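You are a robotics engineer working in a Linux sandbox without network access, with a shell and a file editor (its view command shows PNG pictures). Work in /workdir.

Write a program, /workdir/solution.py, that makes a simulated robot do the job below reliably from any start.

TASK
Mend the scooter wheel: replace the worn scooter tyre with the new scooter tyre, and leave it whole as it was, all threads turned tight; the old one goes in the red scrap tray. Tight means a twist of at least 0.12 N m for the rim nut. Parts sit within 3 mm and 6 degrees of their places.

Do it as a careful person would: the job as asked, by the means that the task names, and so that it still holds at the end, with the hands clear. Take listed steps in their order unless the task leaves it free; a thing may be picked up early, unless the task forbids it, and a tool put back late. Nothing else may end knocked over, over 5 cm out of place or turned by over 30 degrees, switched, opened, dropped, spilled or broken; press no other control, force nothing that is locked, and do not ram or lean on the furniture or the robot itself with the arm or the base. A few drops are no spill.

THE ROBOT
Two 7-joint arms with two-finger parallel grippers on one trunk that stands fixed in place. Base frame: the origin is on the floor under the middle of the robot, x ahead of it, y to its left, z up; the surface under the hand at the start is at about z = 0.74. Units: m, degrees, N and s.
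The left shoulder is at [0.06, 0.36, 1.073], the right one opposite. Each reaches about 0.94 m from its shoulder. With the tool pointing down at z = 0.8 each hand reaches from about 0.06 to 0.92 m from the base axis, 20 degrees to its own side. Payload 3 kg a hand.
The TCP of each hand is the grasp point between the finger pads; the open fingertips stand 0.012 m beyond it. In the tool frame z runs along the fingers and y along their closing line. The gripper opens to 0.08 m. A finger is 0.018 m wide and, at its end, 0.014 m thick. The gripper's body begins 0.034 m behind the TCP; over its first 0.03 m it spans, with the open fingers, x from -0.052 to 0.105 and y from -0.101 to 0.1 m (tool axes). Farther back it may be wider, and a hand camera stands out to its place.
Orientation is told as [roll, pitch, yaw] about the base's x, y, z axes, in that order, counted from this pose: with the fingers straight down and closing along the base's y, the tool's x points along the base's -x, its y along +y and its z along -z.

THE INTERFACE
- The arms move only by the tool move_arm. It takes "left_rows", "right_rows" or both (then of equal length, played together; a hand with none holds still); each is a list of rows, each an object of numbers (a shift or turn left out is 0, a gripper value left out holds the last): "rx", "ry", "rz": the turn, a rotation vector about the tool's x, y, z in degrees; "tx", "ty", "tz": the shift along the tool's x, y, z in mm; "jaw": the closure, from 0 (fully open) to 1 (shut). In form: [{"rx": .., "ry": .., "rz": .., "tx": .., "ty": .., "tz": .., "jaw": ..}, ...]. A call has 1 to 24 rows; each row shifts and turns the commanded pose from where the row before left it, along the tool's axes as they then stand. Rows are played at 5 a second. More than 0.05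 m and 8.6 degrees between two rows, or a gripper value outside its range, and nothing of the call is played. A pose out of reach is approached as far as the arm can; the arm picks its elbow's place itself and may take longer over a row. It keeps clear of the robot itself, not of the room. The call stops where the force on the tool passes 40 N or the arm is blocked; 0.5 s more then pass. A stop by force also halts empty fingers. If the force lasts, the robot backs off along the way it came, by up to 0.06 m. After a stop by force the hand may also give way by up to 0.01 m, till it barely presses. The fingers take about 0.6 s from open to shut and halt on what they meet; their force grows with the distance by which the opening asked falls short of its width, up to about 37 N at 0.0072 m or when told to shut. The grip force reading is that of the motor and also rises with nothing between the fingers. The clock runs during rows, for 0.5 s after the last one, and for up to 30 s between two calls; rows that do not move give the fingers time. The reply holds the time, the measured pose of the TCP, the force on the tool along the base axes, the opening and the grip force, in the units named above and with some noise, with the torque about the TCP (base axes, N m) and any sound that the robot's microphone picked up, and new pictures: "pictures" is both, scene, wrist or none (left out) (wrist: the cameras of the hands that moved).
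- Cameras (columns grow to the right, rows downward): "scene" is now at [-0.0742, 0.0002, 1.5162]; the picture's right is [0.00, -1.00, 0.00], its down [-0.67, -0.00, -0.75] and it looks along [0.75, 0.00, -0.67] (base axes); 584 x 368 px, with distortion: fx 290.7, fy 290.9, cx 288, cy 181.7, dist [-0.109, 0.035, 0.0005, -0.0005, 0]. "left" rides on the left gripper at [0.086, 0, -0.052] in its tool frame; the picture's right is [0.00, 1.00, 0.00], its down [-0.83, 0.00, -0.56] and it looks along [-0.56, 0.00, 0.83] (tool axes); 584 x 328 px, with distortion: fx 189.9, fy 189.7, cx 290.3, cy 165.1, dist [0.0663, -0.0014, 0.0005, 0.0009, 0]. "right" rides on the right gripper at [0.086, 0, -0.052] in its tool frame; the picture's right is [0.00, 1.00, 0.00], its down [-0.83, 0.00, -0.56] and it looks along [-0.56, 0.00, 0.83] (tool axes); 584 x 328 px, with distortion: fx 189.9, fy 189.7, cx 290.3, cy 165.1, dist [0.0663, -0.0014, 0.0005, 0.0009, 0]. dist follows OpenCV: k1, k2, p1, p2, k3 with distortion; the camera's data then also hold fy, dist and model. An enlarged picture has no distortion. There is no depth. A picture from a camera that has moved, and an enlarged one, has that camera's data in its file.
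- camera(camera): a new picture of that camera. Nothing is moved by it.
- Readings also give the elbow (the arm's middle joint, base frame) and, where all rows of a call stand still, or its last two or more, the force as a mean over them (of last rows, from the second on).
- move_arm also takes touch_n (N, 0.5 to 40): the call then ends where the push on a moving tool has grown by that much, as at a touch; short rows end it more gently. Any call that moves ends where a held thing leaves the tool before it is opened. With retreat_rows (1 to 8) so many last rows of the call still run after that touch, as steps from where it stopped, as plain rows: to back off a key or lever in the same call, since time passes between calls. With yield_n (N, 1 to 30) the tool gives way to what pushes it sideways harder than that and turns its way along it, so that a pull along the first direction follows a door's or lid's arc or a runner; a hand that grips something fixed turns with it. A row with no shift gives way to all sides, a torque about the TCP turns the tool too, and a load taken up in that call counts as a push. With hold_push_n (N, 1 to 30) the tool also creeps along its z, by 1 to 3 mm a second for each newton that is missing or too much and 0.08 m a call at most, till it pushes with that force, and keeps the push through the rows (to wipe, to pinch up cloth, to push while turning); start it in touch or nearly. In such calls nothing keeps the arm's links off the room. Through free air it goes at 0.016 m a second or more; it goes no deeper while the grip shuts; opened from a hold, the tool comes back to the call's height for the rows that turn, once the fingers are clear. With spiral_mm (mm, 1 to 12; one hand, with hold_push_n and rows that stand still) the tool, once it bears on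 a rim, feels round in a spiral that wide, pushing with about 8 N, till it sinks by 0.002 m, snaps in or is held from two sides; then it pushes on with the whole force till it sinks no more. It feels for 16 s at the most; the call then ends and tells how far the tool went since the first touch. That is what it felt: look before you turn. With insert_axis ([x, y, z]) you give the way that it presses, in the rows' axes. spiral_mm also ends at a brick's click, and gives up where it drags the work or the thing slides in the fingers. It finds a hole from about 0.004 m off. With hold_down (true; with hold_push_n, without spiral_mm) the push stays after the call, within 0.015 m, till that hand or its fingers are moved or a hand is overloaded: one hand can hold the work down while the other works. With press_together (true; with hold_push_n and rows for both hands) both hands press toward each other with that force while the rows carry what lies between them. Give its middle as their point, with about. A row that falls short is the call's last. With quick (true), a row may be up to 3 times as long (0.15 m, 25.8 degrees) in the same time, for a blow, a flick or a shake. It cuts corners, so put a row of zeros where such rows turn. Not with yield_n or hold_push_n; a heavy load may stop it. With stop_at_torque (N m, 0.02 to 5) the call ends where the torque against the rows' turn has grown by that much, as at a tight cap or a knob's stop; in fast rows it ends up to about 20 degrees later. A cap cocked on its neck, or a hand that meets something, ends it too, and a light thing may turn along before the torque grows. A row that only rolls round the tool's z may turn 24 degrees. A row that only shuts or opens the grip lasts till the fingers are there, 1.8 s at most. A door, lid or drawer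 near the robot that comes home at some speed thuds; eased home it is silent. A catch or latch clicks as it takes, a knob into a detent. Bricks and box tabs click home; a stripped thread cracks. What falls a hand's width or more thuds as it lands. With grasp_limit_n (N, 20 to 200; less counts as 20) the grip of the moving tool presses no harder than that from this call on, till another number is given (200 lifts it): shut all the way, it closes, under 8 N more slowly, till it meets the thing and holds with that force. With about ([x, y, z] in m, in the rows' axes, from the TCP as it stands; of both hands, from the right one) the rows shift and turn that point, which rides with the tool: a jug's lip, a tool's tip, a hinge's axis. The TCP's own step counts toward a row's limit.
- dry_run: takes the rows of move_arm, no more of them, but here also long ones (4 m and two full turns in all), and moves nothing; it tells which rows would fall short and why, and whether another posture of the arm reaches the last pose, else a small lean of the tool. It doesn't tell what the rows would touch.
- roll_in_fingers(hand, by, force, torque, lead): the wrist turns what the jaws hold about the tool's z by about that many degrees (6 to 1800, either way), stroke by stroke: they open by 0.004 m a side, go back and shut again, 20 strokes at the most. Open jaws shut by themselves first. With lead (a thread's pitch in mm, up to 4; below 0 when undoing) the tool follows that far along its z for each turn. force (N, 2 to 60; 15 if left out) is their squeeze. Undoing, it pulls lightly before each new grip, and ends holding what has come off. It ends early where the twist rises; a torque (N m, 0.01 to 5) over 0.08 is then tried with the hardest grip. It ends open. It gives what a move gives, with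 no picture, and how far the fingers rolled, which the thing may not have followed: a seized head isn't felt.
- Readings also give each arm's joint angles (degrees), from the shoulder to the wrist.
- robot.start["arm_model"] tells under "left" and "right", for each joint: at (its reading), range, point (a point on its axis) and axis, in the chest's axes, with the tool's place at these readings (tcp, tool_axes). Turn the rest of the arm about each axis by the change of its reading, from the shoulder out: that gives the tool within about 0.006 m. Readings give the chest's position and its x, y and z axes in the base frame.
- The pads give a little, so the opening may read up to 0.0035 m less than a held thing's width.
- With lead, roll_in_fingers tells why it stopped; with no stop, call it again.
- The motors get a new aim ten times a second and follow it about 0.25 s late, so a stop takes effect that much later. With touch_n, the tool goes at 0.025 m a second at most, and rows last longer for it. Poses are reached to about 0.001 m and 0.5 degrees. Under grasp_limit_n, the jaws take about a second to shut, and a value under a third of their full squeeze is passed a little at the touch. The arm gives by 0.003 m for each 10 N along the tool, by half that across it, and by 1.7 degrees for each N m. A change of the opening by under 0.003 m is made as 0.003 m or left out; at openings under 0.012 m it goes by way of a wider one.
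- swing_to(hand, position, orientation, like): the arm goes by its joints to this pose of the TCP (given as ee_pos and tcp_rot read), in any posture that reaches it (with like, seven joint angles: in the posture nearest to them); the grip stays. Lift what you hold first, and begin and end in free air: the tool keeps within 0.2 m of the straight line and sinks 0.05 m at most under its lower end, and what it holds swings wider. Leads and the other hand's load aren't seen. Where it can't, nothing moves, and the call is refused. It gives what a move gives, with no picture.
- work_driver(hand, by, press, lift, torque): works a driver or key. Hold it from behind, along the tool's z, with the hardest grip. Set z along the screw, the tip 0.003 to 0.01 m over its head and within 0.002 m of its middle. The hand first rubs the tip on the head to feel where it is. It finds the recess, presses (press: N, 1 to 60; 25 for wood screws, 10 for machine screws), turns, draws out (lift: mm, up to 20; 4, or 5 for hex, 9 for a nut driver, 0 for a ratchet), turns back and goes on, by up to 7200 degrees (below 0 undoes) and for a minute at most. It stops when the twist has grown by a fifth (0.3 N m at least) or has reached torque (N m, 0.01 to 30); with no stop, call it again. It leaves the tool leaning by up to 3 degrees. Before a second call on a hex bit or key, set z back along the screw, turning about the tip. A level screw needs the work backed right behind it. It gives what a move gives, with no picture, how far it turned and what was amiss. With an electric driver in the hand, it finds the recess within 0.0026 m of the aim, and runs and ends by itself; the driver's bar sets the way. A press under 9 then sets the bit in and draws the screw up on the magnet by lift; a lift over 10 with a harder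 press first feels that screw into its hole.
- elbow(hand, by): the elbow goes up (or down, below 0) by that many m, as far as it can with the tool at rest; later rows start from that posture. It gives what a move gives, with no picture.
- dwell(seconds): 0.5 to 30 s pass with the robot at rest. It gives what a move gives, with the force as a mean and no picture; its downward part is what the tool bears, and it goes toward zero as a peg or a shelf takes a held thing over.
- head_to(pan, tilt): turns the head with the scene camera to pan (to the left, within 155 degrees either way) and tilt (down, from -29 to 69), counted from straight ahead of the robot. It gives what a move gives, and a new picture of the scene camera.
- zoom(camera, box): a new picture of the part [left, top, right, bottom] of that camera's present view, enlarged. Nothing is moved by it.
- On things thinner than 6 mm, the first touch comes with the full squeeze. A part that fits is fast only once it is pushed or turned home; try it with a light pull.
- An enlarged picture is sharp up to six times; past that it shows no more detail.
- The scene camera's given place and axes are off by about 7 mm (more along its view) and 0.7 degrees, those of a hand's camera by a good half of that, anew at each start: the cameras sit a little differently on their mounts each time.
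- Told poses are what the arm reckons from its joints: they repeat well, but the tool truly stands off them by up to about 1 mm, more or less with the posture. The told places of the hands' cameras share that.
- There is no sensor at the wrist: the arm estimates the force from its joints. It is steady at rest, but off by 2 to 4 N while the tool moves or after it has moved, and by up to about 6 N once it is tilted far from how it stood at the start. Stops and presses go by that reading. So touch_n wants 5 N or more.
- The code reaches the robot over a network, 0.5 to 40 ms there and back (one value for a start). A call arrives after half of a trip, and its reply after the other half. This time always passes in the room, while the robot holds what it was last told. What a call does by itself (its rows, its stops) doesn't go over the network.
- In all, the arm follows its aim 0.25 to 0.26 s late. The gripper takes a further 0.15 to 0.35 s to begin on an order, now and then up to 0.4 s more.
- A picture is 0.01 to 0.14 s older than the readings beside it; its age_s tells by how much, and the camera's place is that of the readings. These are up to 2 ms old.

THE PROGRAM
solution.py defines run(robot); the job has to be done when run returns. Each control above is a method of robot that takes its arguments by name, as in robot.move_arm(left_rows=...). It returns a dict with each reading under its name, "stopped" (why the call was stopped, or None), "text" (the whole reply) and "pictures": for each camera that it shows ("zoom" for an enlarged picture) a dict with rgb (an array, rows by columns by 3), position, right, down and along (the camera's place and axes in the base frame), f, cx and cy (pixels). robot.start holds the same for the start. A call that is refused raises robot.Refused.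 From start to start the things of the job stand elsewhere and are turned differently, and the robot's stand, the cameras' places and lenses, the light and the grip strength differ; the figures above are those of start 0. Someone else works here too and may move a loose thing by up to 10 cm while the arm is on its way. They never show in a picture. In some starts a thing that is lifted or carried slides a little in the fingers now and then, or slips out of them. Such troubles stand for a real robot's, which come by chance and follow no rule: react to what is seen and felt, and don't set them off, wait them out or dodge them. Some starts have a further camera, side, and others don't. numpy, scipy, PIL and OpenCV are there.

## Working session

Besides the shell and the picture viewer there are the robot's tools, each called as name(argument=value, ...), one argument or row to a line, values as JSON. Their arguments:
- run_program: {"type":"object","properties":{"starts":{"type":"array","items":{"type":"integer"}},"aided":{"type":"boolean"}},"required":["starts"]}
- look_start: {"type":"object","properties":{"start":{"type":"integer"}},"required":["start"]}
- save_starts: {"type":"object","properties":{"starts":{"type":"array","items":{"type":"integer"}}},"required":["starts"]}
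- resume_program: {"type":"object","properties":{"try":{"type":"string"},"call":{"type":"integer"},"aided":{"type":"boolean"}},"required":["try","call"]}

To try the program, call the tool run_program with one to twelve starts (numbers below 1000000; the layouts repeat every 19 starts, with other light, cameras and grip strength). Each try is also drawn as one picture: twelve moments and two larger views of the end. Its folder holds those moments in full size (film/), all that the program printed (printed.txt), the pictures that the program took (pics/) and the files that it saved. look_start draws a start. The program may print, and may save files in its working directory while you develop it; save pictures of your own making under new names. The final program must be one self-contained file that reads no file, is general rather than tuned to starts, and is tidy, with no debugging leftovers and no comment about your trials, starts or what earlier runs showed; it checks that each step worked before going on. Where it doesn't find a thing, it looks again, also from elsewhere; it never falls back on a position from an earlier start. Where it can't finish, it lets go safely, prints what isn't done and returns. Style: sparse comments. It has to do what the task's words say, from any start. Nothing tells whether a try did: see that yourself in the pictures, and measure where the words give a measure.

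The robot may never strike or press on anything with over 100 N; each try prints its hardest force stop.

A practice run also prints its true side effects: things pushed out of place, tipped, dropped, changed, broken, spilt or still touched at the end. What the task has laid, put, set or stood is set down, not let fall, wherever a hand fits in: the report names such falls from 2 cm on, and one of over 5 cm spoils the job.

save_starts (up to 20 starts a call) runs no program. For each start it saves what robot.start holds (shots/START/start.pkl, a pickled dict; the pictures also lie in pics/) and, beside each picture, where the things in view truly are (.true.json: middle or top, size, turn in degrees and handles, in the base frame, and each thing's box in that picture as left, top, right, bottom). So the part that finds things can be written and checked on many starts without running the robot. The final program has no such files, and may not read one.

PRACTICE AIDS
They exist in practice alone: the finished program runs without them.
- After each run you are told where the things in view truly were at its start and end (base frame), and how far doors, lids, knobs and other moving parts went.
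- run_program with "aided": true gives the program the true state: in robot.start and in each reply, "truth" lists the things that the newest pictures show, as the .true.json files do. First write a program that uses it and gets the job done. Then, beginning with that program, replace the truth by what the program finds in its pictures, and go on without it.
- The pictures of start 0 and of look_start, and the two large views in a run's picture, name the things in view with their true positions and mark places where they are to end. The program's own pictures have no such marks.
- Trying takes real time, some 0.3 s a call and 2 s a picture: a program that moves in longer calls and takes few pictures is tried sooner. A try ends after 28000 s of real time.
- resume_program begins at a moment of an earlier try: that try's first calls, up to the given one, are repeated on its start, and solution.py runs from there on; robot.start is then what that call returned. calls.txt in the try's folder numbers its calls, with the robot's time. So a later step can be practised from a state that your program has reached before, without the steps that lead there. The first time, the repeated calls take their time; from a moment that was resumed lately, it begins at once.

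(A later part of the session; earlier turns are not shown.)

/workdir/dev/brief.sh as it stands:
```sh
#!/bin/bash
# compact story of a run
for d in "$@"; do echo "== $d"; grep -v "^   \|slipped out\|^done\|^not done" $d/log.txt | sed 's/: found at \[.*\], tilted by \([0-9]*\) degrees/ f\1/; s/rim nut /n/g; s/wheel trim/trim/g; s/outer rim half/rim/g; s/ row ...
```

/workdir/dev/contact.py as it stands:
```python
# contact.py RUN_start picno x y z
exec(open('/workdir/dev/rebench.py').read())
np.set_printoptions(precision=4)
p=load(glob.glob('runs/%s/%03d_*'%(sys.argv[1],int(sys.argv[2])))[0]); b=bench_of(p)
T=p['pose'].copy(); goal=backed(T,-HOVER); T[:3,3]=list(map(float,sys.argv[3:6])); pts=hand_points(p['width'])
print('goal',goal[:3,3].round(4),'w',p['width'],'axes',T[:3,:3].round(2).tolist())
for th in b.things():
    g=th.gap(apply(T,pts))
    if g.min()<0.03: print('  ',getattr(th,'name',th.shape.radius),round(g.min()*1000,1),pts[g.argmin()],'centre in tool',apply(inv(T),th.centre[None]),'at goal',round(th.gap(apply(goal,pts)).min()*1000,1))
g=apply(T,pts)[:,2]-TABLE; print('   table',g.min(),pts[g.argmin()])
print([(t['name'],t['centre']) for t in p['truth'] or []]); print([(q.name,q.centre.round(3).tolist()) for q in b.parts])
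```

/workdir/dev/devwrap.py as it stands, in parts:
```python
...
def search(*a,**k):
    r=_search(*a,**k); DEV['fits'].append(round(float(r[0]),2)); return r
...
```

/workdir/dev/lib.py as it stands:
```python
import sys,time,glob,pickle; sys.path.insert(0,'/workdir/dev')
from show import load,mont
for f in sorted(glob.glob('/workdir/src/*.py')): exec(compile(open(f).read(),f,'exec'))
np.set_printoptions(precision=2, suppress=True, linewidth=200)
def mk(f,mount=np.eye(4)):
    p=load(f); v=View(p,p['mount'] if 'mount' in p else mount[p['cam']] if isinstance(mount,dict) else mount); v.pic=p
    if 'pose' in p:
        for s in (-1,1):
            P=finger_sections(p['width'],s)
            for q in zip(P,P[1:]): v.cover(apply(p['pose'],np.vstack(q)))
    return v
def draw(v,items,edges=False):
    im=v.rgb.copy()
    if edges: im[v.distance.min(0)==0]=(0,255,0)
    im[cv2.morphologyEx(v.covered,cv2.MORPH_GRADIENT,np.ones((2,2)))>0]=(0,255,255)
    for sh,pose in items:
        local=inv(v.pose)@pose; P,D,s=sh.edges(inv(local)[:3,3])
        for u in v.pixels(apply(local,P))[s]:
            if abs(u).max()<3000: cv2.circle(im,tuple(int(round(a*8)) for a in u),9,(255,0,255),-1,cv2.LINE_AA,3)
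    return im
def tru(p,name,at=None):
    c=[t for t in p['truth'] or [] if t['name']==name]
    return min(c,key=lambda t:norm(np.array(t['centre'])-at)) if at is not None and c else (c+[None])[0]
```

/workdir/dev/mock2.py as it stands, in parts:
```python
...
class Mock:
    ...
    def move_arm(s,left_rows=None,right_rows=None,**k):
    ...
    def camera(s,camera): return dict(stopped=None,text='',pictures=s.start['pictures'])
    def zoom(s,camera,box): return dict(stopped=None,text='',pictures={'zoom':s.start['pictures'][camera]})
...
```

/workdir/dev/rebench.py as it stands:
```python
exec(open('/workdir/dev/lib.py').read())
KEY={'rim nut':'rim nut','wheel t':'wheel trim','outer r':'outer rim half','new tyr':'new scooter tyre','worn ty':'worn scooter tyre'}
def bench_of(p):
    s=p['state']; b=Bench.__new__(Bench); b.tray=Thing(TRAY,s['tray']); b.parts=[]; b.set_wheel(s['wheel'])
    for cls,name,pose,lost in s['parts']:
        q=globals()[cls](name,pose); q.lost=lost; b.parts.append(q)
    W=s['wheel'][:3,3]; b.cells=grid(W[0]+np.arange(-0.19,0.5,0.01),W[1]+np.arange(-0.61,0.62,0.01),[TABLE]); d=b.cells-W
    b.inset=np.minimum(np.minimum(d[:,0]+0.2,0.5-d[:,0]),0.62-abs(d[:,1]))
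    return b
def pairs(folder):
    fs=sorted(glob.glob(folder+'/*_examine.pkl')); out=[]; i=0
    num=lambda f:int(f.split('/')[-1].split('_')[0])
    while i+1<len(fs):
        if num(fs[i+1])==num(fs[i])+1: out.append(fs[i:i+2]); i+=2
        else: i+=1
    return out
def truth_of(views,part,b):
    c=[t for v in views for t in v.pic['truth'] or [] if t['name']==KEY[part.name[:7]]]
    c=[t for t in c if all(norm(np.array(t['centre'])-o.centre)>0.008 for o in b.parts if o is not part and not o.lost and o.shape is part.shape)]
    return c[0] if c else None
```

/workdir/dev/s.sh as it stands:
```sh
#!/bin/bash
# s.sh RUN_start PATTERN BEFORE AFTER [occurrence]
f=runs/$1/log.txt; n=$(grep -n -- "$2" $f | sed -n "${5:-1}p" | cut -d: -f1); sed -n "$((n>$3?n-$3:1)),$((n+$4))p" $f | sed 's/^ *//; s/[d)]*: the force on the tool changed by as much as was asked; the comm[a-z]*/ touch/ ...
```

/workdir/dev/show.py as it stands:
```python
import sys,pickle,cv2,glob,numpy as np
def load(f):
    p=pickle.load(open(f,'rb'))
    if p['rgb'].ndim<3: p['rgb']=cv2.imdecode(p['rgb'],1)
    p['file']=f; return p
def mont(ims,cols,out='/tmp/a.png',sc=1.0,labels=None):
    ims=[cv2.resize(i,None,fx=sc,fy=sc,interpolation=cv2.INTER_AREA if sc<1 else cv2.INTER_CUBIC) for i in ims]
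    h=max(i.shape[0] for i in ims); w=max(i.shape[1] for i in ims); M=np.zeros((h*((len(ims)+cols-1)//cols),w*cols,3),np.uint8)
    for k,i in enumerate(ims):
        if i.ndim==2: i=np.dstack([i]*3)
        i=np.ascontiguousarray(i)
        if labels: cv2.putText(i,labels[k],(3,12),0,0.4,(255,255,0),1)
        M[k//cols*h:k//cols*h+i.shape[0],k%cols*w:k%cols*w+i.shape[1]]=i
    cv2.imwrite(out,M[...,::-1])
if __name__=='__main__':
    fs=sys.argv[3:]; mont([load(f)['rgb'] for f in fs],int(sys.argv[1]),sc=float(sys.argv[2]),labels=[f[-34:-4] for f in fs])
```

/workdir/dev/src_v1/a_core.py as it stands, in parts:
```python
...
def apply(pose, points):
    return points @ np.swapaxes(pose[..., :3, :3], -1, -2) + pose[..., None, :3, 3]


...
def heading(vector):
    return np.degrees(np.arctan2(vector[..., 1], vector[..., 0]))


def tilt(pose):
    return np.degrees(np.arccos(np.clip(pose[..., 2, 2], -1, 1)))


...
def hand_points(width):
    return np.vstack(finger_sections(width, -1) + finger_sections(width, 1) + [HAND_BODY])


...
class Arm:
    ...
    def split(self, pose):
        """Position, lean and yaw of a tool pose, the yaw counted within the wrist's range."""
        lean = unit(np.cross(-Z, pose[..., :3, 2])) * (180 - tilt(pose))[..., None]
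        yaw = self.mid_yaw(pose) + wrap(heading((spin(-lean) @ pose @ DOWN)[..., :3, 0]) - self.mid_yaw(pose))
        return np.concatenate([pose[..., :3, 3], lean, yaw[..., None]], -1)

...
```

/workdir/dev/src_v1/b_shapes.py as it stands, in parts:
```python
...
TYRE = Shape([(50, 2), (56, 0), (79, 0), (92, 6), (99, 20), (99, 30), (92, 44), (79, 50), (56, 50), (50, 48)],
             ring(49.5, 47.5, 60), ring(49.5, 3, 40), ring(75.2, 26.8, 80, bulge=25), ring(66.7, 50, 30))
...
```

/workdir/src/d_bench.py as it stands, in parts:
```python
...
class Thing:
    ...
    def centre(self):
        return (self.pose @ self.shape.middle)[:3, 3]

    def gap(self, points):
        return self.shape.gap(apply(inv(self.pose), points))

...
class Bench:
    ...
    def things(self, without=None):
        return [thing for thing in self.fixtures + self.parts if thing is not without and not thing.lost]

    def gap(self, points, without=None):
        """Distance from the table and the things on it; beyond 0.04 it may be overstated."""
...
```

```bash
cd /workdir; dev/brief.sh runs/020_* | grep -v '^$'; dev/s.sh 020_start100 stopped 24 1; grep -h "turn_to_stop True" runs/020_start10[1246]/log.txt | sed 's/.*twist//' | awk -F'Tz' '{n=split($2,a,","); printf "%s Tz first %s ... ", $1, a[1]; for(i=n-4;i<=n;i++) if(i>1) printf "%s", a[i]; print ""}' | head -40
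```

```text
== runs/020_start100
n2 f0|new tyre: it is not seen where it should be|new tyre f0|n2 f99|n2: the jaws stopped at 0.0000 m, which is not its width|n2 f95|stopped: the n2 lies where no hand can take it|
== runs/020_start101
== runs/020_start102
trim: it is not seen where it should be|trim f0|
== runs/020_start103
== runs/020_start104
n1 f97|n1 f0|trim f0|
== runs/020_start105
n3: it does not come free|n3 f0|n1: it is not seen where it should be|n1 f0|
== runs/020_start106
n3 f98|n3 f100|n3 f0|
== runs/020_start107
== runs/020_start108
n1: the fingers met something on their way to it|n1 f0|n1: the fingers met something on their way to it|n1 f0|
== runs/020_start109
== runs/020_start110
n3 f0|n1: it is not seen where it should be|n1 f96|n1 f96|n1 f0|
== runs/020_start111
n2: the jaws stopped at 0.0164 m, which is not its width|n2 f0|
[559] choose n1 right lean 0 usual True tilt 0 spare 0.077 
[563] confirm #47 n1 [0.88] [ 0.7704 -0.2302 0.74 ] err [ 0.4 -0.2 0. ] tilt 0/0 
[568] grasp r [ 0.7712 -0.2301 0.7646] lean 0 twist 21 w 0.0144 F [-0.2 2.1 0.1] 
[573] check_hold #48 [0.93, 0.93] change 0.2 hold [0.1 0.1 0.1] err [-0.1 -0.7 -0.3] tilt 0/1 
[577] call 230 insert touch [0.7642, -0.0461, 0.8572] [0.2, 1.1, 1.6]
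[577] insert off [ 0.2 -0.4 0.6] r [ 0.7642 -0.0461 0.8572] lean 0 twist -8 w 0.0144 F [0.2 1.1 1.6] 
[580] confirm #49 n1 [0.91] [ 0.7642 -0.0458 0.832 ] err [ 0.2 0.2 -0. ] tilt 0/0 
[584] confirm #50 n1 [0.86] [ 0.764 -0.0464 0.8314] err [-0. -0.4 -0.6] tilt 0/0 
[656] turn_to_stop False r [ 0.7637 -0.0453 0.8508] lean 0 twist 114 w 0.0226 F [ 1.4 2. -1.3] Tz [-0.1, -0.1, 0.05, -0.02, 0.02, -0.01, 0.02, -0.09, -0.07, 0.06, -0.1, -
[676] turn_to_stop False r [ 0.764 -0.046 0.8511] lean 0 twist 114 w 0.0226 F [1.6 0.9 0.6] Tz [-0.1, -0.07, -0.03, -0.13, -0.08, -0.02, -0.02, -0.02, -0.01, -0.06, -0.09
[687] turn_to_stop True r [ 0.7642 -0.0463 0.8508] lean 0 twist -18 w 0.0160 F [-0.2 1.4 0.6] Tz [0.02, -0.1, -0.07, -0.03, -0.02, -0.04, -0.06, -0.04, -0.12, -0.06, 0.12
[690] confirm #51 n1 [0.91] [ 0.7641 -0.0459 0.8239] err [ 0.1 0.1 -0.1] tilt 0/0 
[690] choose n2 right lean 0 usual True tilt 0 spare 0.134 
[692] confirm #52 n2 [0.9] [ 0.7144 -0.2408 0.74 ] err [0.4 0.2 0. ] tilt 0/0 
[697] grasp r [ 0.7151 -0.2413 0.7649] lean 0 twist 6 w 0.0144 F [-0.4 1. 1.4] 
[700] call 313 travel ['heard: thud'] ): the held thing left the tool; the commanded pose is now the meas [0.7152, -0.2028, 0.8649] [0.2, 2.7, 0.2]
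n2: it slipped out of the fingers
[705] hunt #53 n1 at [ 0.7203 -0.2 0.752 ] -> 0.76 [ 0.6685 -0.1947 0.7456] tilt 109 
[720] hunt #55 n2 at [ 0.6685 -0.1947 0.7456] -> 0.74 [ 0.6718 -0.1953 0.7506] tilt 99 
n2: found at [ 0.672 -0.195 0.751], tilted by 99 degrees
[720] find err [0.8 0.7 1.6] tilt 99/96 cpu 5
[720] choose n2 right lean 90 usual False tilt 31 spare 0.194 
[730] confirm #56 n2 [0.3] [ 0.6664 -0.1859 0.7524] err [0.8 0.7 1.6] tilt 99/96 
[735] grasp r [ 0.6763 -0.1903 0.7618] lean 31 twist -2 w 0.0000 F [ 1.4 0.1 -0.7] 
n2: the jaws stopped at 0.0000 m, which is not its width
[741] hunt #57 n1 at [ 0.6703 -0.19 0.752 ] -> 0.77 [ 0.6801 -0.2135 0.7488] tilt 92 

 -19 w 0.0151 F [-1.4  3.6  1.7]  Tz first  [-0.13 ...  -0.06 -0.16 -0.14 -0.07 0.18] 
 -25 w 0.0156 F [-2.8 -0.5  1.1]  Tz first  [-0.22 ...  -0.09 -0.03 -0.02 0.28 0.17] 
 -51 w 0.0158 F [ 0.2 -0.8 -0.1]  Tz first  [-0.15 ...  0.06 0.04 0.1 0.19 0.12] 
 8 w 0.0158 F [0.2 0.6 2.5]  Tz first  [-0.04 ...  -0.03 -0.03 0.0 0.18 0.13] 
 99 w 0.0155 F [ 5.2 -1.7 -0.5]  Tz first  [0.05 ...  0.34] 
 98 w 0.0156 F [ 1.7 -3.8  0.7]  Tz first  [0.0 ...  0.29] 
 134 w 0.0153 F [ 2.5 -0.2  0.5]  Tz first  [-0.01 ...  0.2] 
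 129 w 0.0156 F [0.5 0.9 0.3]  Tz first  [0.02 ...  0.2] 
 -12 w 0.0151 F [0.  2.5 0.4]  Tz first  [-0.24 ...  0.11 -0.19 -0.04 0.11 0.24] 
 -59 w 0.0161 F [-1.  -0.8 -0.2]  Tz first  [0.01 ...  0.19 0.14 0.14 0.24 0.35] 
 -20 w 0.0161 F [6.5 0.6 0.8]  Tz first  [0.11 ...  0.13 0.16 0.22 0.27 0.39] 
 -49 w 0.0158 F [-3.4  2.4  0. ]  Tz first  [-0.11 ...  0.06 -0.05 0.07 0.38 0.21] 
 106 w 0.0154 F [-1.8  0.6 -1. ]  Tz first  [0.13 ...  0.38] 
 125 w 0.0156 F [ 0.7  1.2 -0.3]  Tz first  [0.14 ...  0.31] 
 107 w 0.0151 F [-3.1 -0.8  0.3]  Tz first  [0.06 ...  0.27] 
 132 w 0.0156 F [-0.1  2.6 -1.6]  Tz first  [-0.01 ...  0.29] 
 -25 w 0.0155 F [ 1.4 -2.4  1.8]  Tz first  [-0.04 ...  -0.13 0.01 0.26 0.28 0.26] 
 -43 w 0.0151 F [ 0.6 -5.4  1.4]  Tz first  [0.16 ...  0.11 0.0 0.08 0.11 0.24] 
 -69 w 0.0160 F [-1.5  0.7  2.9]  Tz first  [-0.06 ...  -0.08 0.06 0.27 0.25 0.11] 
 -11 w 0.0158 F [-0.8 -2.2  2.7]  Tz first  [0.07 ...  0.12 0.15 0.1 0.25 0.12] 
 81 w 0.0162 F [-1.3 -1.1  1.9]  Tz first  [0.05 ...  0.27 0.1] 
 132 w 0.0155 F [-0.1 -2.4  2.7]  Tz first  [-0.09 ...  0.42] 
 116 w 0.0156 F [ 0.4 -1.2  1.5]  Tz first  [-0.04 ...  0.4] 
 111 w 0.0155 F [-0.6 -1.   2.6]  Tz first  [0.1 ...  0.31] 
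 -3 w 0.0156 F [ 1.8  0.  -0.5]  Tz first  [-0.11 ...  -0.14 -0.19 -0.09 0.07 0.02] 
 -22 w 0.0150 F [-1.1 -0.5  2. ]  Tz first  [-0.17 ...  -0.15 -0.11 -0.15 0.06 0.08] 
 0 w 0.0150 F [-1.1  4.2  1.3]  Tz first  [-0.23 ...  -0.28 -0.25 -0.19 -0.13 0.1] 
 -14 w 0.0159 F [ 0.9 -0.7 -0.4]  Tz first  [-0.1 ...  -0.16 -0.17 -0.04 -0.01 0.15] 
 122 w 0.0153 F [ 0.3 -0.4 -1.6]  Tz first  [-0.1 ...  0.06] 
 97 w 0.0153 F [-0.5  2.7 -0.4]  Tz first  [-0.12 ...  0.16] 
 116 w 0.0150 F [ 2.5 -0.3 -0.6]  Tz first  [-0.14 ...  0.17] 
 109 w 0.0153 F [-2.8  3.   0.3]  Tz first  [-0.2 ...  0.11] 
```

```bash
cd /workdir && dev/s.sh 020_start105 "does not come" 4 9; dev/s.sh 020_start108 "fingers met" 4 20; dev/s.sh 020_start111 "jaws stopped" 3 8; dev/s.sh 020_start110 "not seen" 3 5;  python3 dev/show.py 3 0.7 runs/020_start100/05{3,6,7}_*.pkl
```

```text
[235] confirm #21 n2 [0.91] [0.8013 0.2029 0.74 ] err [0.3 2.9 0. ] tilt 0/0 
[239] confirm #22 n3 [0.85] [0.7647 0.0061 0.8264] err [0.7 0.1 1.4] tilt 0/0 
[294] grasp l [0.765 0.0073 0.8561] lean 0 twist -109 w 0.0143 F [-3. 2.8 -0.1] 
[296] call 109 pick touch [0.764, 0.0078, 0.8567] [-4.7, 3.8, 0.2]
n3: it does not come free
[302] hunt #23 n1 at [0.7707 0.011 0.848 ] -> 0.80 [0.7639 0.0075 0.8426] tilt 3 
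[313] hunt #25 n2 at [0.7639 0.0075 0.8426] -> 0.57 [0.7635 0.0071 0.8443] tilt 4 
[329] hunt #27 n2 at [0.7635 0.0071 0.8443] -> 0.70 [0.7642 0.0071 0.8417] tilt 1 
n3: found at [0.764 0.007 0.842], tilted by 0 degrees
[329] find err [ 0.2 0.9 -1.3] tilt 0/0 cpu 7
[338] confirm #28 n3 [0.88] [0.7647 0.0075 0.8314] err [ 0.7 1.5 -0.6] tilt 0/0 
[355] grasp l [0.7654 0.0073 0.8569] lean 0 twist -109 w 0.0143 F [-2. -1.3 0.4] 
[366] check_hold #29 [0.95, 0.95] change 1.0 hold [-0.3 0.7 0.6] err [0.2 2.4 0.1] tilt 0/0 
[369] set_down off [ 0.3 0.4 -0.3] l [0.7802 0.4914 0.7648] lean 0 twist -25 w 0.0143 F [-1.4 0.9 3.6] 

[544] choose n1 right lean 0 usual True tilt 0 spare 0.126 
[549] confirm #41 n1 [0.88] [ 0.7196 -0.2288 0.74 ] err [-0.4 1.2 0. ] tilt 0/0 
[553] call 218 reach_in touch [0.721, -0.2277, 0.7836] [-2.1, 0.7, 2.1]
[554] call 219 reach_in touch [0.7213, -0.2271, 0.7841] [-0.6, 0.7, 2.8]
n1: the fingers met something on their way to it
[558] hunt #42 n1 at [ 0.7194 -0.2191 0.752 ] -> 0.59 [ 0.7162 -0.2292 0.7546] tilt 5 
[566] hunt #44 n2 at [ 0.7162 -0.2292 0.7546] -> 0.82 [ 0.7196 -0.2293 0.7512] tilt 1 
n1: found at [ 0.72 -0.229 0.751], tilted by 0 degrees
[566] find err [-0.3 0.6 0. ] tilt 0/0 cpu 4
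[566] choose n1 right lean 0 usual True tilt 0 spare 0.126 
[572] confirm #45 n1 [0.91] [ 0.7194 -0.229 0.74 ] err [-0.6 1. 0. ] tilt 0/0 
[576] call 232 reach_in touch [0.7209, -0.2283, 0.7836] [1.1, -0.5, -1.2]
[577] call 233 reach_in touch [0.7214, -0.2278, 0.7841] [0.4, 0.2, 0.1]
n1: the fingers met something on their way to it
[581] hunt #46 n1 at [ 0.7194 -0.2191 0.752 ] -> 0.69 [ 0.7182 -0.2293 0.751 ] tilt 0 
[589] hunt #48 n2 at [ 0.7182 -0.2293 0.751 ] -> 0.82 [ 0.7196 -0.2289 0.751 ] tilt 1 
n1: found at [ 0.72 -0.229 0.751], tilted by 0 degrees
[589] find err [-0.3 1.2 0. ] tilt 0/0 cpu 4
[589] choose n1 right lean 0 usual True tilt 0 spare 0.126 
[594] confirm #49 n1 [0.88] [ 0.7194 -0.229 0.74 ] err [-0.6 1. 0. ] tilt 0/0 
[599] grasp r [ 0.7197 -0.2295 0.7647] lean 0 twist 4 w 0.0145 F [-1.4 -0.2 -0.9] 
[605] check_hold #50 [0.95, 0.95] change 0.8 hold [-0.1 -0.2 0.8] err [-0.7 0.4 -0.3] tilt 0/0 
[608] insert off [ 0.4 -0.4 0.1] r [ 0.7633 -0.0452 0.8574] lean 0 twist -9 w 0.0145 F [-0.6 -3.3 3. ] 
[612] confirm #51 n1 [0.9] [ 0.7634 -0.045 0.8326] err [-0.6 1. 0.6] tilt 0/0 
[616] confirm #52 n1 [0.89] [ 0.7632 -0.0451 0.8317] err [-0.8 0.9 -0.3] tilt 0/0 

[160] confirm #18 n1 [0.85] [ 0.7708 -0.2303 0.74 ] err [-0.2 -0.3 0. ] tilt 0/0 
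[164] confirm #19 n2 [0.93] [ 0.7161 -0.0943 0.8251] err [ 0.1 -0.3 0.1] tilt 0/0 
[232] grasp r [ 0.7161 -0.0936 0.8572] lean 0 twist -127 w 0.0164 F [ 0.4 -0.4 -0.8] 
n2: the jaws stopped at 0.0164 m, which is not its width
[237] hunt #20 n1 at [ 0.7201 -0.1001 0.836 ] -> 0.68 [ 0.7155 -0.0935 0.8435] tilt 3 
[243] hunt #22 n2 at [ 0.7155 -0.0935 0.8435] -> 0.78 [ 0.7161 -0.0936 0.8437] tilt 1 
n2: found at [ 0.716 -0.093 0.844], tilted by 0 degrees
[243] find err [0.2 0.6 0.7] tilt 0/0 cpu 4
[250] confirm #23 n2 [0.85] [ 0.716 -0.0942 0.8317] err [ 0. -0.2 -0.3] tilt 0/0 
[267] grasp r [ 0.7163 -0.0945 0.8572] lean 0 twist -149 w 0.0144 F [ 0.2 -0.5 0.9] 
[274] check_hold #24 [0.93, 0.92] change 0.2 hold [0.1 0.2 0.2] err [ 0.1 -0.1 -0.2] tilt 0/0 
[277] call 107 set_down touch [0.8209, -0.2403, 0.7647] [-0.6, -0.4, 2.2]

done: fit the outer rim half
[567] choose n1 left lean 0 usual True tilt 0 spare 0.072 
[570] confirm #45 n1 [0.32] [0.7694 0.1993 0.74 ] err [-6.6 11.3 2. ] tilt 0/96 
n1: it is not seen where it should be
[571] hunt #46 n1 at [0.7699 0.1995 0.752 ] -> 0.78 [0.7762 0.1882 0.748 ] tilt 89 
[578] hunt #48 n2 at [0.7762 0.1882 0.748 ] -> 0.78 [0.7768 0.1881 0.749 ] tilt 96 
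n1: found at [0.777 0.188 0.749], tilted by 96 degrees
[578] find err [0.8 0.1 0. ] tilt 96/96 cpu 4
[578] choose n1 left lean 90 usual False tilt 6 spare 0.075 cpu 4
```

View /tmp/a.png

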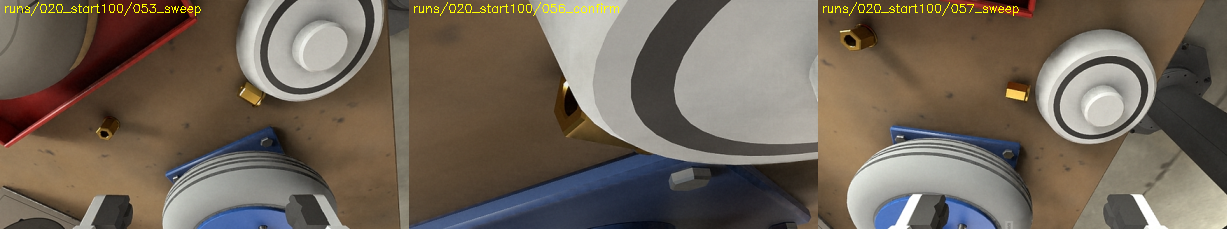

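```bash
cd /workdir && cat > dev/touches.py <<'E'
exec(open('/workdir/dev/rebench.py').read())
import re
np.set_printoptions(precision=0)
rows=[]
for d in sorted(sum((glob.glob(f'runs/{r}_*') for r in sys.argv[1:]),[])):
    n=None
    for l in open(d+'/log.txt'):
        m=re.search(r'confirm #(\d+)',l)
        if m: n=int(m[1]); touches=0
        t=re.search(r'reach_in .*?\[([-\d., ]+)\] \[',l); g=re.search(r'grasp [lr] \[(.*?)\]',l)
        if t: touches+=1
        if n and (g or t and touches==2):
            p=pickle.load(open(glob.glob(f'{d}/{n:03d}_*')[0],'rb')); k=n; n=None
            if 'state' not in p: continue
            b=bench_of(p); T=p['pose'].copy(); T[:3,3]=np.array((t or g)[1].replace(',',' ').split(),float); pts=hand_points(p['width'])
            if T[2,3]>0.8: continue
            for th in b.things():
                if th.shape is TYRE and norm((th.centre-T[:3,3])[:2])>0.05:
                    gp=th.gap(apply(T,pts)); c=apply(inv(T),th.centre[None])[0]
                    if gp.min()<(0.04 if t else 0.017): rows.append((bool(t),round(abs(heading(c))),round(norm(c[:2])*1000),round(c[2]*1000),round(gp.min()*1000),(pts[gp.argmin()]*1000).round().tolist(),round(180-tilt(T)),th.name,round(th.centre[2],3),d[5:],k))
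for r in sorted(rows): print(*r)
E
python3 dev/touches.py 018 019 020 | awk '$1=="True" || NR%1==0' | cut -c1-100 | head -90
```

```text
False 5 120 25 7 [52.0, 0.0, -43.0] 30 worn tyre 0.795 019_start77 91
False 6 160 -5 15 [98.0, -22.0, -44.0] 0 worn tyre 0.769 020_start111 51
False 10 150 25 16 [98.0, -22.0, -44.0] 25 worn tyre 0.795 019_start79 54
False 10 160 -5 15 [98.0, -22.0, -44.0] 0 worn tyre 0.769 020_start102 46
False 13 147 1 16 [98.0, -22.0, -44.0] 4 new tyre 0.765 018_start63 52
False 14 192 -13 11 [98.0, 22.0, -44.0] 0 new tyre 0.795 019_start86 156
False 17 217 -113 15 [112.0, -22.0, -66.0] 29 new tyre 0.765 019_start77 79
False 18 152 -2 4 [98.0, 0.0, -44.0] 15 new tyre 0.795 020_start106 62
False 22 170 -4 15 [98.0, -22.0, -44.0] 0 worn tyre 0.769 020_start108 54
False 24 173 -5 14 [98.0, -22.0, -44.0] 0 worn tyre 0.769 020_start100 47
False 25 170 -5 14 [98.0, -22.0, -44.0] 0 worn tyre 0.769 020_start111 46
False 29 198 -23 11 [98.0, -22.0, -44.0] 6 worn tyre 0.795 019_start76 32
False 31 126 18 3 [52.0, -30.0, -43.0] 30 worn tyre 0.795 018_start57 126
False 31 135 23 8 [52.0, -30.0, -43.0] 30 new tyre 0.795 019_start79 156
False 34 184 -31 3 [98.0, 22.0, -44.0] 0 new tyre 0.795 019_start82 132
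False 35 184 -30 4 [98.0, 22.0, -44.0] 0 new tyre 0.795 019_start82 128
False 37 119 44 10 [20.0, -70.0, -34.0] 45 worn tyre 0.795 018_start66 36
False 38 130 34 8 [20.0, -80.0, -34.0] 37 worn tyre 0.795 019_start82 62
False 40 171 -31 -1 [98.0, -22.0, -44.0] 0 new tyre 0.795 020_start104 67
False 40 186 -30 11 [98.0, 22.0, -44.0] 0 new tyre 0.795 019_start80 144
False 41 130 0 7 [9.0, 27.0, -5.0] 0 new tyre 0.765 020_start110 26
False 41 186 -31 13 [98.0, 22.0, -44.0] 0 new tyre 0.795 019_start80 148
False 45 147 7 8 [20.0, 90.0, -34.0] 8 new tyre 0.765 018_start58 86
False 46 148 7 7 [20.0, 90.0, -34.0] 9 new tyre 0.765 018_start58 91
False 55 153 1 3 [20.0, 90.0, -34.0] 6 new tyre 0.765 018_start58 81
False 55 194 -31 6 [28.0, -102.0, -44.0] 0 worn tyre 0.795 019_start86 48
False 57 167 -26 5 [20.0, -90.0, -34.0] 27 worn tyre 0.771 019_start79 138
False 57 182 -5 13 [20.0, -90.0, -34.0] 0 worn tyre 0.769 020_start100 52
False 65 200 -53 2 [28.0, -102.0, -44.0] 24 worn tyre 0.771 019_start79 83
False 66 115 77 10 [9.0, 30.0, 12.0] 29 new tyre 0.765 019_start86 22
False 67 170 29 2 [28.0, 102.0, -44.0] 53 worn tyre 0.795 019_start86 55
False 67 182 16 15 [20.0, -90.0, -34.0] 19 new tyre 0.765 018_start63 37
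False 72 213 -24 14 [28.0, -102.0, -44.0] 0 new tyre 0.795 019_start79 109
False 82 141 -1 8 [-20.0, 80.0, -34.0] 0 new tyre 0.765 019_start86 48
False 85 215 -32 15 [28.0, -102.0, -44.0] 0 new tyre 0.795 020_start110 59
False 87 180 11 6 [10.0, 90.0, -34.0] 18 new tyre 0.795 019_start79 145
False 92 216 -31 16 [0.0, -102.0, -44.0] 0 new tyre 0.795 020_start104 52
False 94 178 -5 7 [-10.0, -90.0, -34.0] 0 worn tyre 0.769 020_start108 59
False 105 219 -51 15 [-28.0, 102.0, -44.0] 30 worn tyre 0.771 019_start79 156
False 105 219 -31 16 [-28.0, -102.0, -44.0] 0 new tyre 0.795 019_start79 163
False 106 215 -29 13 [-28.0, -102.0, -44.0] 0 new tyre 0.795 019_start79 129
False 108 198 -24 1 [-28.0, -102.0, -44.0] 0 new tyre 0.795 020_start111 43
False 109 196 -13 10 [-28.0, -102.0, -44.0] 0 new tyre 0.796 020_start108 77
False 109 205 -25 7 [-28.0, 102.0, -44.0] 0 new tyre 0.795 019_start86 81
False 110 163 -6 4 [-20.0, -90.0, -34.0] 0 worn tyre 0.769 020_start108 64
False 110 164 -4 5 [-20.0, -90.0, -34.0] 0 worn tyre 0.769 020_start102 56
False 110 205 -26 6 [-28.0, -102.0, -44.0] 1 new tyre 0.795 019_start82 107
False 112 208 -24 10 [-28.0, -102.0, -44.0] 0 new tyre 0.796 020_start108 38
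False 113 192 -12 10 [-28.0, 102.0, -44.0] 0 new tyre 0.794 020_start109 69
False 114 185 -12 6 [-20.0, -90.0, -34.0] 0 new tyre 0.795 020_start111 74
False 114 192 -12 10 [-28.0, 102.0, -44.0] 0 new tyre 0.795 019_start86 152
False 116 198 -13 13 [-28.0, 102.0, -44.0] 0 new tyre 0.795 020_start110 87
False 125 198 -30 9 [-28.0, -102.0, -44.0] 0 new tyre 0.795 020_start101 51
False 127 196 -31 9 [-28.0, -102.0, -44.0] 0 new tyre 0.795 019_start82 137
False 129 196 -32 11 [-28.0, -102.0, -44.0] 0 new tyre 0.795 019_start82 141
False 131 169 0 1 [-28.0, 102.0, -44.0] 20 worn tyre 0.795 018_start73 37
False 133 178 -25 5 [-28.0, -102.0, -44.0] 1 worn tyre 0.795 018_start63 19
False 133 179 -26 6 [-28.0, -102.0, -44.0] 1 worn tyre 0.795 018_start63 27
False 133 182 -32 5 [-28.0, -102.0, -44.0] 0 worn tyre 0.795 020_start110 26
False 134 146 -13 2 [-20.0, 90.0, -34.0] 3 new tyre 0.765 018_start58 43
False 134 150 -13 2 [-20.0, 90.0, -34.0] 3 new tyre 0.765 018_start58 59
False 134 178 -24 7 [-28.0, 102.0, -44.0] 1 worn tyre 0.795 018_start63 23
False 135 144 -12 2 [-20.0, 90.0, -34.0] 3 new tyre 0.765 018_start58 38
False 135 145 -18 1 [-20.0, 90.0, -34.0] 6 new tyre 0.765 018_start58 33
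False 135 173 1 7 [-28.0, 102.0, -44.0] 27 new tyre 0.795 019_start79 138
False 136 162 -133 2 [-33.0, -104.0, -100.0] 36 new tyre 0.795 019_start86 125
False 137 144 -18 1 [-20.0, 90.0, -34.0] 6 new tyre 0.765 018_start58 48
False 137 146 9 10 [-20.0, 90.0, -34.0] 9 new tyre 0.765 018_start58 64
False 137 170 -19 3 [-28.0, 102.0, -44.0] 9 worn tyre 0.795 018_start73 42
False 137 178 -30 9 [-28.0, -102.0, -44.0] 0 new tyre 0.795 018_start66 76
False 138 146 -12 4 [-20.0, 90.0, -34.0] 2 new tyre 0.765 018_start58 70
False 138 176 -31 7 [-28.0, -102.0, -44.0] 0 new tyre 0.795 018_start66 80
False 140 142 9 9 [-20.0, 90.0, -34.0] 9 new tyre 0.765 018_start58 75
False 140 146 8 11 [-20.0, 90.0, -34.0] 8 new tyre 0.765 018_start58 53
False 140 183 -30 17 [-28.0, -102.0, -44.0] 0 new tyre 0.795 020_start101 41
False 142 160 -32 2 [-28.0, 102.0, -44.0] 0 new tyre 0.795 020_start102 41
False 144 160 -32 2 [-52.0, -30.0, -43.0] 5 new tyre 0.795 020_start110 49
False 146 171 -55 13 [-52.0, 30.0, -43.0] 6 worn tyre 0.795 019_start77 43
False 147 140 -20 5 [-52.0, -30.0, -43.0] 6 new tyre 0.765 018_start61 83
False 148 138 -14 7 [-20.0, 80.0, -34.0] 3 new tyre 0.765 018_start61 106
False 148 141 -21 4 [-52.0, -30.0, -43.0] 6 new tyre 0.765 018_start61 62
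False 149 138 -23 4 [-52.0, 30.0, -43.0] 8 new tyre 0.765 018_start61 101
False 149 139 -20 5 [-52.0, -30.0, -43.0] 6 new tyre 0.765 018_start61 88
False 149 141 -16 9 [-52.0, -30.0, -43.0] 6 new tyre 0.765 018_start61 73
False 149 142 -20 6 [-52.0, -30.0, -43.0] 6 new tyre 0.765 018_start61 68
False 149 168 -39 9 [-52.0, -30.0, -43.0] 3 worn tyre 0.795 019_start84 66
False 150 133 -18 5 [-20.0, 70.0, -34.0] 5 new tyre 0.765 018_start61 48
False 151 134 -14 7 [-52.0, 30.0, -43.0] 3 new tyre 0.765 018_start61 41
False 151 140 -14 8 [-52.0, -30.0, -43.0] 3 new tyre 0.765 018_start61 78
False 151 161 -21 6 [-52.0, 30.0, -43.0] 7 worn tyre 0.795 018_start73 48
```

```bash
cd /workdir && python3 dev/touches.py 018 019 020 | awk '$1=="True" || $2>158' | cut -c1-100; python3 dev/contact.py 020_start108 45 0.7209 -0.2283 0.7836 2>&1 | head -5;  python3 dev/contact.py 020_start108 49 0.7197 -0.2295 0.7647 2>&1 | head -5
```

```text
False 159 163 -62 7 [-52.0, 30.0, -43.0] 9 worn tyre 0.795 019_start82 68
False 161 119 33 13 [-9.0, 29.0, -5.0] 29 worn tyre 0.795 019_start77 79
False 165 108 50 6 [-9.0, 26.0, 12.0] 30 new tyre 0.765 019_start80 53
False 165 160 -93 9 [-52.0, 30.0, -70.0] 19 worn tyre 0.795 018_start63 37
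False 167 170 -31 16 [-52.0, -30.0, -43.0] 0 worn tyre 0.795 018_start58 112
False 169 153 -32 2 [-52.0, -30.0, -43.0] 0 worn tyre 0.795 019_start80 35
False 172 150 -29 2 [-52.0, 30.0, -43.0] 0 worn tyre 0.795 018_start66 43
False 175 149 -29 2 [-52.0, 0.0, -43.0] 0 new tyre 0.794 020_start109 56
False 176 165 -31 15 [-52.0, 0.0, -43.0] 1 new tyre 0.795 019_start79 120
False 177 114 24 6 [-52.0, 0.0, -43.0] 29 worn tyre 0.795 019_start79 36
False 177 151 -31 3 [-52.0, 0.0, -43.0] 0 new tyre 0.795 020_start107 46
False 178 163 -30 14 [-52.0, 0.0, -43.0] 0 new tyre 0.795 019_start79 112
False 179 161 -30 12 [-52.0, 0.0, -43.0] 0 new tyre 0.794 020_start109 41
False 180 151 -31 3 [-52.0, 0.0, -43.0] 0 worn tyre 0.795 019_start77 66
True 8 202 -55 7 [98.0, 22.0, -44.0] 15 new tyre 0.765 018_start57 122
True 18 221 -83 15 [112.0, 22.0, -66.0] 32 new tyre 0.765 019_start77 75
True 24 124 17 6 [52.0, -30.0, -43.0] 25 worn tyre 0.795 019_start77 83
True 24 124 18 6 [52.0, -30.0, -43.0] 25 worn tyre 0.795 019_start77 87
True 24 125 17 6 [52.0, -30.0, -43.0] 25 worn tyre 0.795 019_start77 70
True 55 185 -30 11 [28.0, 102.0, -44.0] 15 new tyre 0.765 018_start59 42
True 55 186 -29 12 [28.0, 102.0, -44.0] 15 new tyre 0.765 018_start59 34
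True 55 187 16 34 [20.0, -90.0, -34.0] 1 worn tyre 0.769 020_start108 45
True 55 188 15 34 [20.0, -90.0, -34.0] 0 worn tyre 0.769 020_start108 41
True 56 185 -29 11 [28.0, 102.0, -44.0] 15 new tyre 0.765 018_start59 38
True 151 142 -26 -6 [-52.0, -30.0, -43.0] 0 new tyre 0.795 018_start58 230
True 157 158 -13 13 [-52.0, 30.0, -43.0] 1 new tyre 0.796 020_start108 45
True 157 158 -12 13 [-52.0, 30.0, -43.0] 0 new tyre 0.796 020_start108 41
True 169 118 -20 -2 [-52.0, -30.0, -43.0] 0 new tyre 0.795 018_start66 86
True 169 125 37 18 [-52.0, -30.0, -43.0] 32 worn tyre 0.795 019_start77 75
True 172 124 0 -1 [-52.0, 30.0, -43.0] 15 new tyre 0.795 018_start66 126
True 173 120 -1 -1 [-52.0, 0.0, -43.0] 15 worn tyre 0.795 018_start59 34
True 173 122 0 -1 [-52.0, 0.0, -43.0] 15 worn tyre 0.795 018_start59 42
True 174 121 0 -1 [-52.0, 0.0, -43.0] 15 worn tyre 0.795 018_start59 38
True 176 120 1 -1 [-52.0, 0.0, -43.0] 15 worn tyre 0.795 018_start57 122
True 179 165 -17 21 [-52.0, 0.0, -43.0] 0 new tyre 0.795 019_start79 116
True 180 119 0 -2 [-52.0, 0.0, -43.0] 15 new tyre 0.795 018_start58 238
goal [ 0.7198 -0.2293  0.7636] w 0.0223 axes [[-0.5, -0.87, -0.0], [-0.87, 0.5, -0.01], [0.01, -0.0, -1.0]]
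   new tyre 13.4 [-0.052  0.03  -0.043] centre in tool [[-0.1459  0.0625 -0.0134]] at goal 3.5
   rim nut 1 10.2 [0.     0.0112 0.012 ] centre in tool [[0.0013 0.0006 0.0326]] at goal 3.0
   rim nut 2 27.7 [-0.009  -0.0241  0.012 ] centre in tool [[-0.0294 -0.0509  0.0325]] at goal 26.8
   table 0.03143769518724615 [-0.009   0.0241  0.012 ]
goal [ 0.7201 -0.2294  0.7637] w 0.023 axes [[-0.48, -0.88, 0.0], [-0.88, 0.48, -0.0], [0.0, -0.0, -1.0]]
   0.12 28.1 [ 0.009  -0.0265 -0.005 ] centre in tool [[ 0.1085 -0.1516  0.0112]] at goal 27.9
   new tyre 4.9 [-0.052  0.03  -0.043] centre in tool [[-0.1488  0.0591 -0.031 ]] at goal 4.4
   worn tyre 18.8 [ 0.02  -0.09  -0.034] centre in tool [[ 0.1076 -0.152  -0.0041]] at goal 18.4
   wheel trim 18.2 [ 0.02   0.09  -0.034] centre in tool [[0.0433 0.1014 0.0023]] at goal 17.5
```

```bash
cd /workdir && sed -n 211,220p runs/020_start108/calls.txt; cat > solution.py <<'E'
def run(robot):
    s=robot.start
    def show(r): print(r['right_ee_pos'],r['right_tcp_rot'],r['right_force'],r['right_wrist_torque'],r.get('stopped'))
    show(s); print(s['right_joint angles'],s['right_elbow'])
    r=s
    for k in range(13):
        r=robot.move_arm(right_rows=[{'tz':2}]); show(r)
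        if r['right_force'][2]>14: break
    print(r['text'])
    robot.zoom(camera='scene',box=[270,130,420,230])
    robot.camera(camera='right'); robot.camera(camera='left')
E
```

```text
211 542.7 s move_arm
212 544.5 s move_arm
213 544.5 s zoom
214 548.7 s move_arm
215 548.8 s zoom
216 551.1 s move_arm
217 552.3 s move_arm
218 553.4 s move_arm
219 554.4 s move_arm
220 555.1 s move_arm
```

resume_program(
  try="020_start108",
  call=216,
  aided=true,
)

```text
start 108: the program ran to its end; ended at 558 s after 12 calls; force stops 0; side effects: sw tyre is still touched; picture: runs/021_start108/film.png
truly, at the start (base frame, m): new scooter tyre middle [0.809, 0.322, 0.765], turned -141.0 degrees; outer rim half middle [0.74, -0.07, 0.822], turned -90.0 degrees; wheel trim middle [0.74, -0.07, 0.852], turned -90.0 degrees; worn scooter tyre middle [0.74, -0.07, 0.795], turned -90.0 degrees; red scrap tray top [0.8, -0.4, 0.744], turned -90.0 degrees; scrap tray middle [0.8, -0.4, 0.754], turned -90.0 degrees
truly, at the end (base frame, m): new scooter tyre middle [0.74, -0.069, 0.795], turned 123.0 degrees; outer rim half middle [0.739, -0.07, 0.822], turned -90.0 degrees; rim nut middle [0.64, -0.32, 0.751], turned 31.0 degrees; rim nut middle [0.72, -0.23, 0.751], turned -90.0 degrees; rim nut middle [0.64, -0.37, 0.751], turned -90.0 degrees; rim nut middle [0.78, -0.229, 0.751], turned -74.0 degrees; wheel trim middle [0.611, -0.219, 0.762], turned -90.0 degrees; worn scooter tyre middle [0.801, -0.397, 0.769], turned -90.0 degrees; scrap tray middle [0.8, -0.4, 0.754], turned -90.0 degrees; leaflet middle [1.064, -0.142, 0.873], turned -81.0 degrees
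[0.7195, -0.2301, 0.7905] [0.2, -0.1, 0.5] [-0.9, -0.2, -0.3] [0.12, -0.25, 0.05] None
[6.6, 43.9, 5.0, 97.2, -5.1, 38.9, 13.6] [0.3362, -0.321, 1.2441]
[0.7193, -0.2298, 0.7883] [0.2, -0.1, 0.8] [-0.5, -0.6, -0.1] [0.13, -0.25, 0.0] None
[0.7195, -0.2296, 0.7875] [0.2, -0.1, 0.8] [-0.5, -0.1, 0.5] [0.02, -0.24, 0.07] None
[0.7194, -0.2298, 0.7858] [0.4, -0.2, 0.8] [-0.4, 0.0, 2.1] [0.21, -0.17, -0.03] None
[0.7196, -0.2296, 0.7854] [0.7, -0.3, 0.9] [-2.1, -0.7, 4.3] [0.43, -0.3, 0.08] None
[0.7199, -0.2293, 0.7844] [1.1, -0.5, 0.9] [-2.6, -1.2, 7.3] [0.69, -0.39, 0.03] None
[0.7202, -0.2291, 0.784] [1.5, -0.6, 1.0] [-3.5, -0.3, 9.6] [0.9, -0.38, 0.13] None
[0.7204, -0.2288, 0.7835] [1.8, -0.7, 1.2] [-4.4, -0.2, 12.3] [1.06, -0.37, 0.29] None
[0.7207, -0.2286, 0.783] [2.2, -0.9, 1.3] [-3.5, -0.8, 14.0] [1.21, -0.38, 0.28] None
[0.7207, -0.2286, 0.7827] [2.5, -1.0, 1.3] [-5.4, -1.2, 17.3] [1.4, -0.49, 0.27] None
time_s: 557.7
left_ee_pos: [0.3578, 0.5595, 1.0781]
left_tcp_rot: [-0.4, 0.1, -0.1]
left_force: [0.2, 0.0, 1.3]
left_wrist_torque: [0.09, 0.12, -0.09]
left_width: 0.0655
left_grip_force: 0.1
left_joint angles: [-20.1, -35.0, -12.5, 150.3, -7.7, 64.6, -27.2]
left_elbow: [-0.0551, 0.337, 1.378]
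right_ee_pos: [0.7207, -0.2286, 0.7827]
right_tcp_rot: [2.5, -1.0, 1.3]
right_force: [-5.4, -1.2, 17.3]
right_wrist_torque: [1.4, -0.49, 0.27]
right_width: 0.0225
right_grip_force: 0.1
right_joint angles: [4.9, 44.9, 6.6, 97.6, -3.8, 36.5, 11.3]
right_elbow: [0.3389, -0.3269, 1.239]
right joints allow a turn about the tool's z of: [130.0, -250.0]
chest position: [-0.0005, 0.0002, 1.073]
chest axes: [[1.0, 0.0, 0.0005], [0.0, 1.0, -0.0001], [-0.0005, 0.0001, 1.0]]
head pan, tilt: [2.3, 41.4]
```

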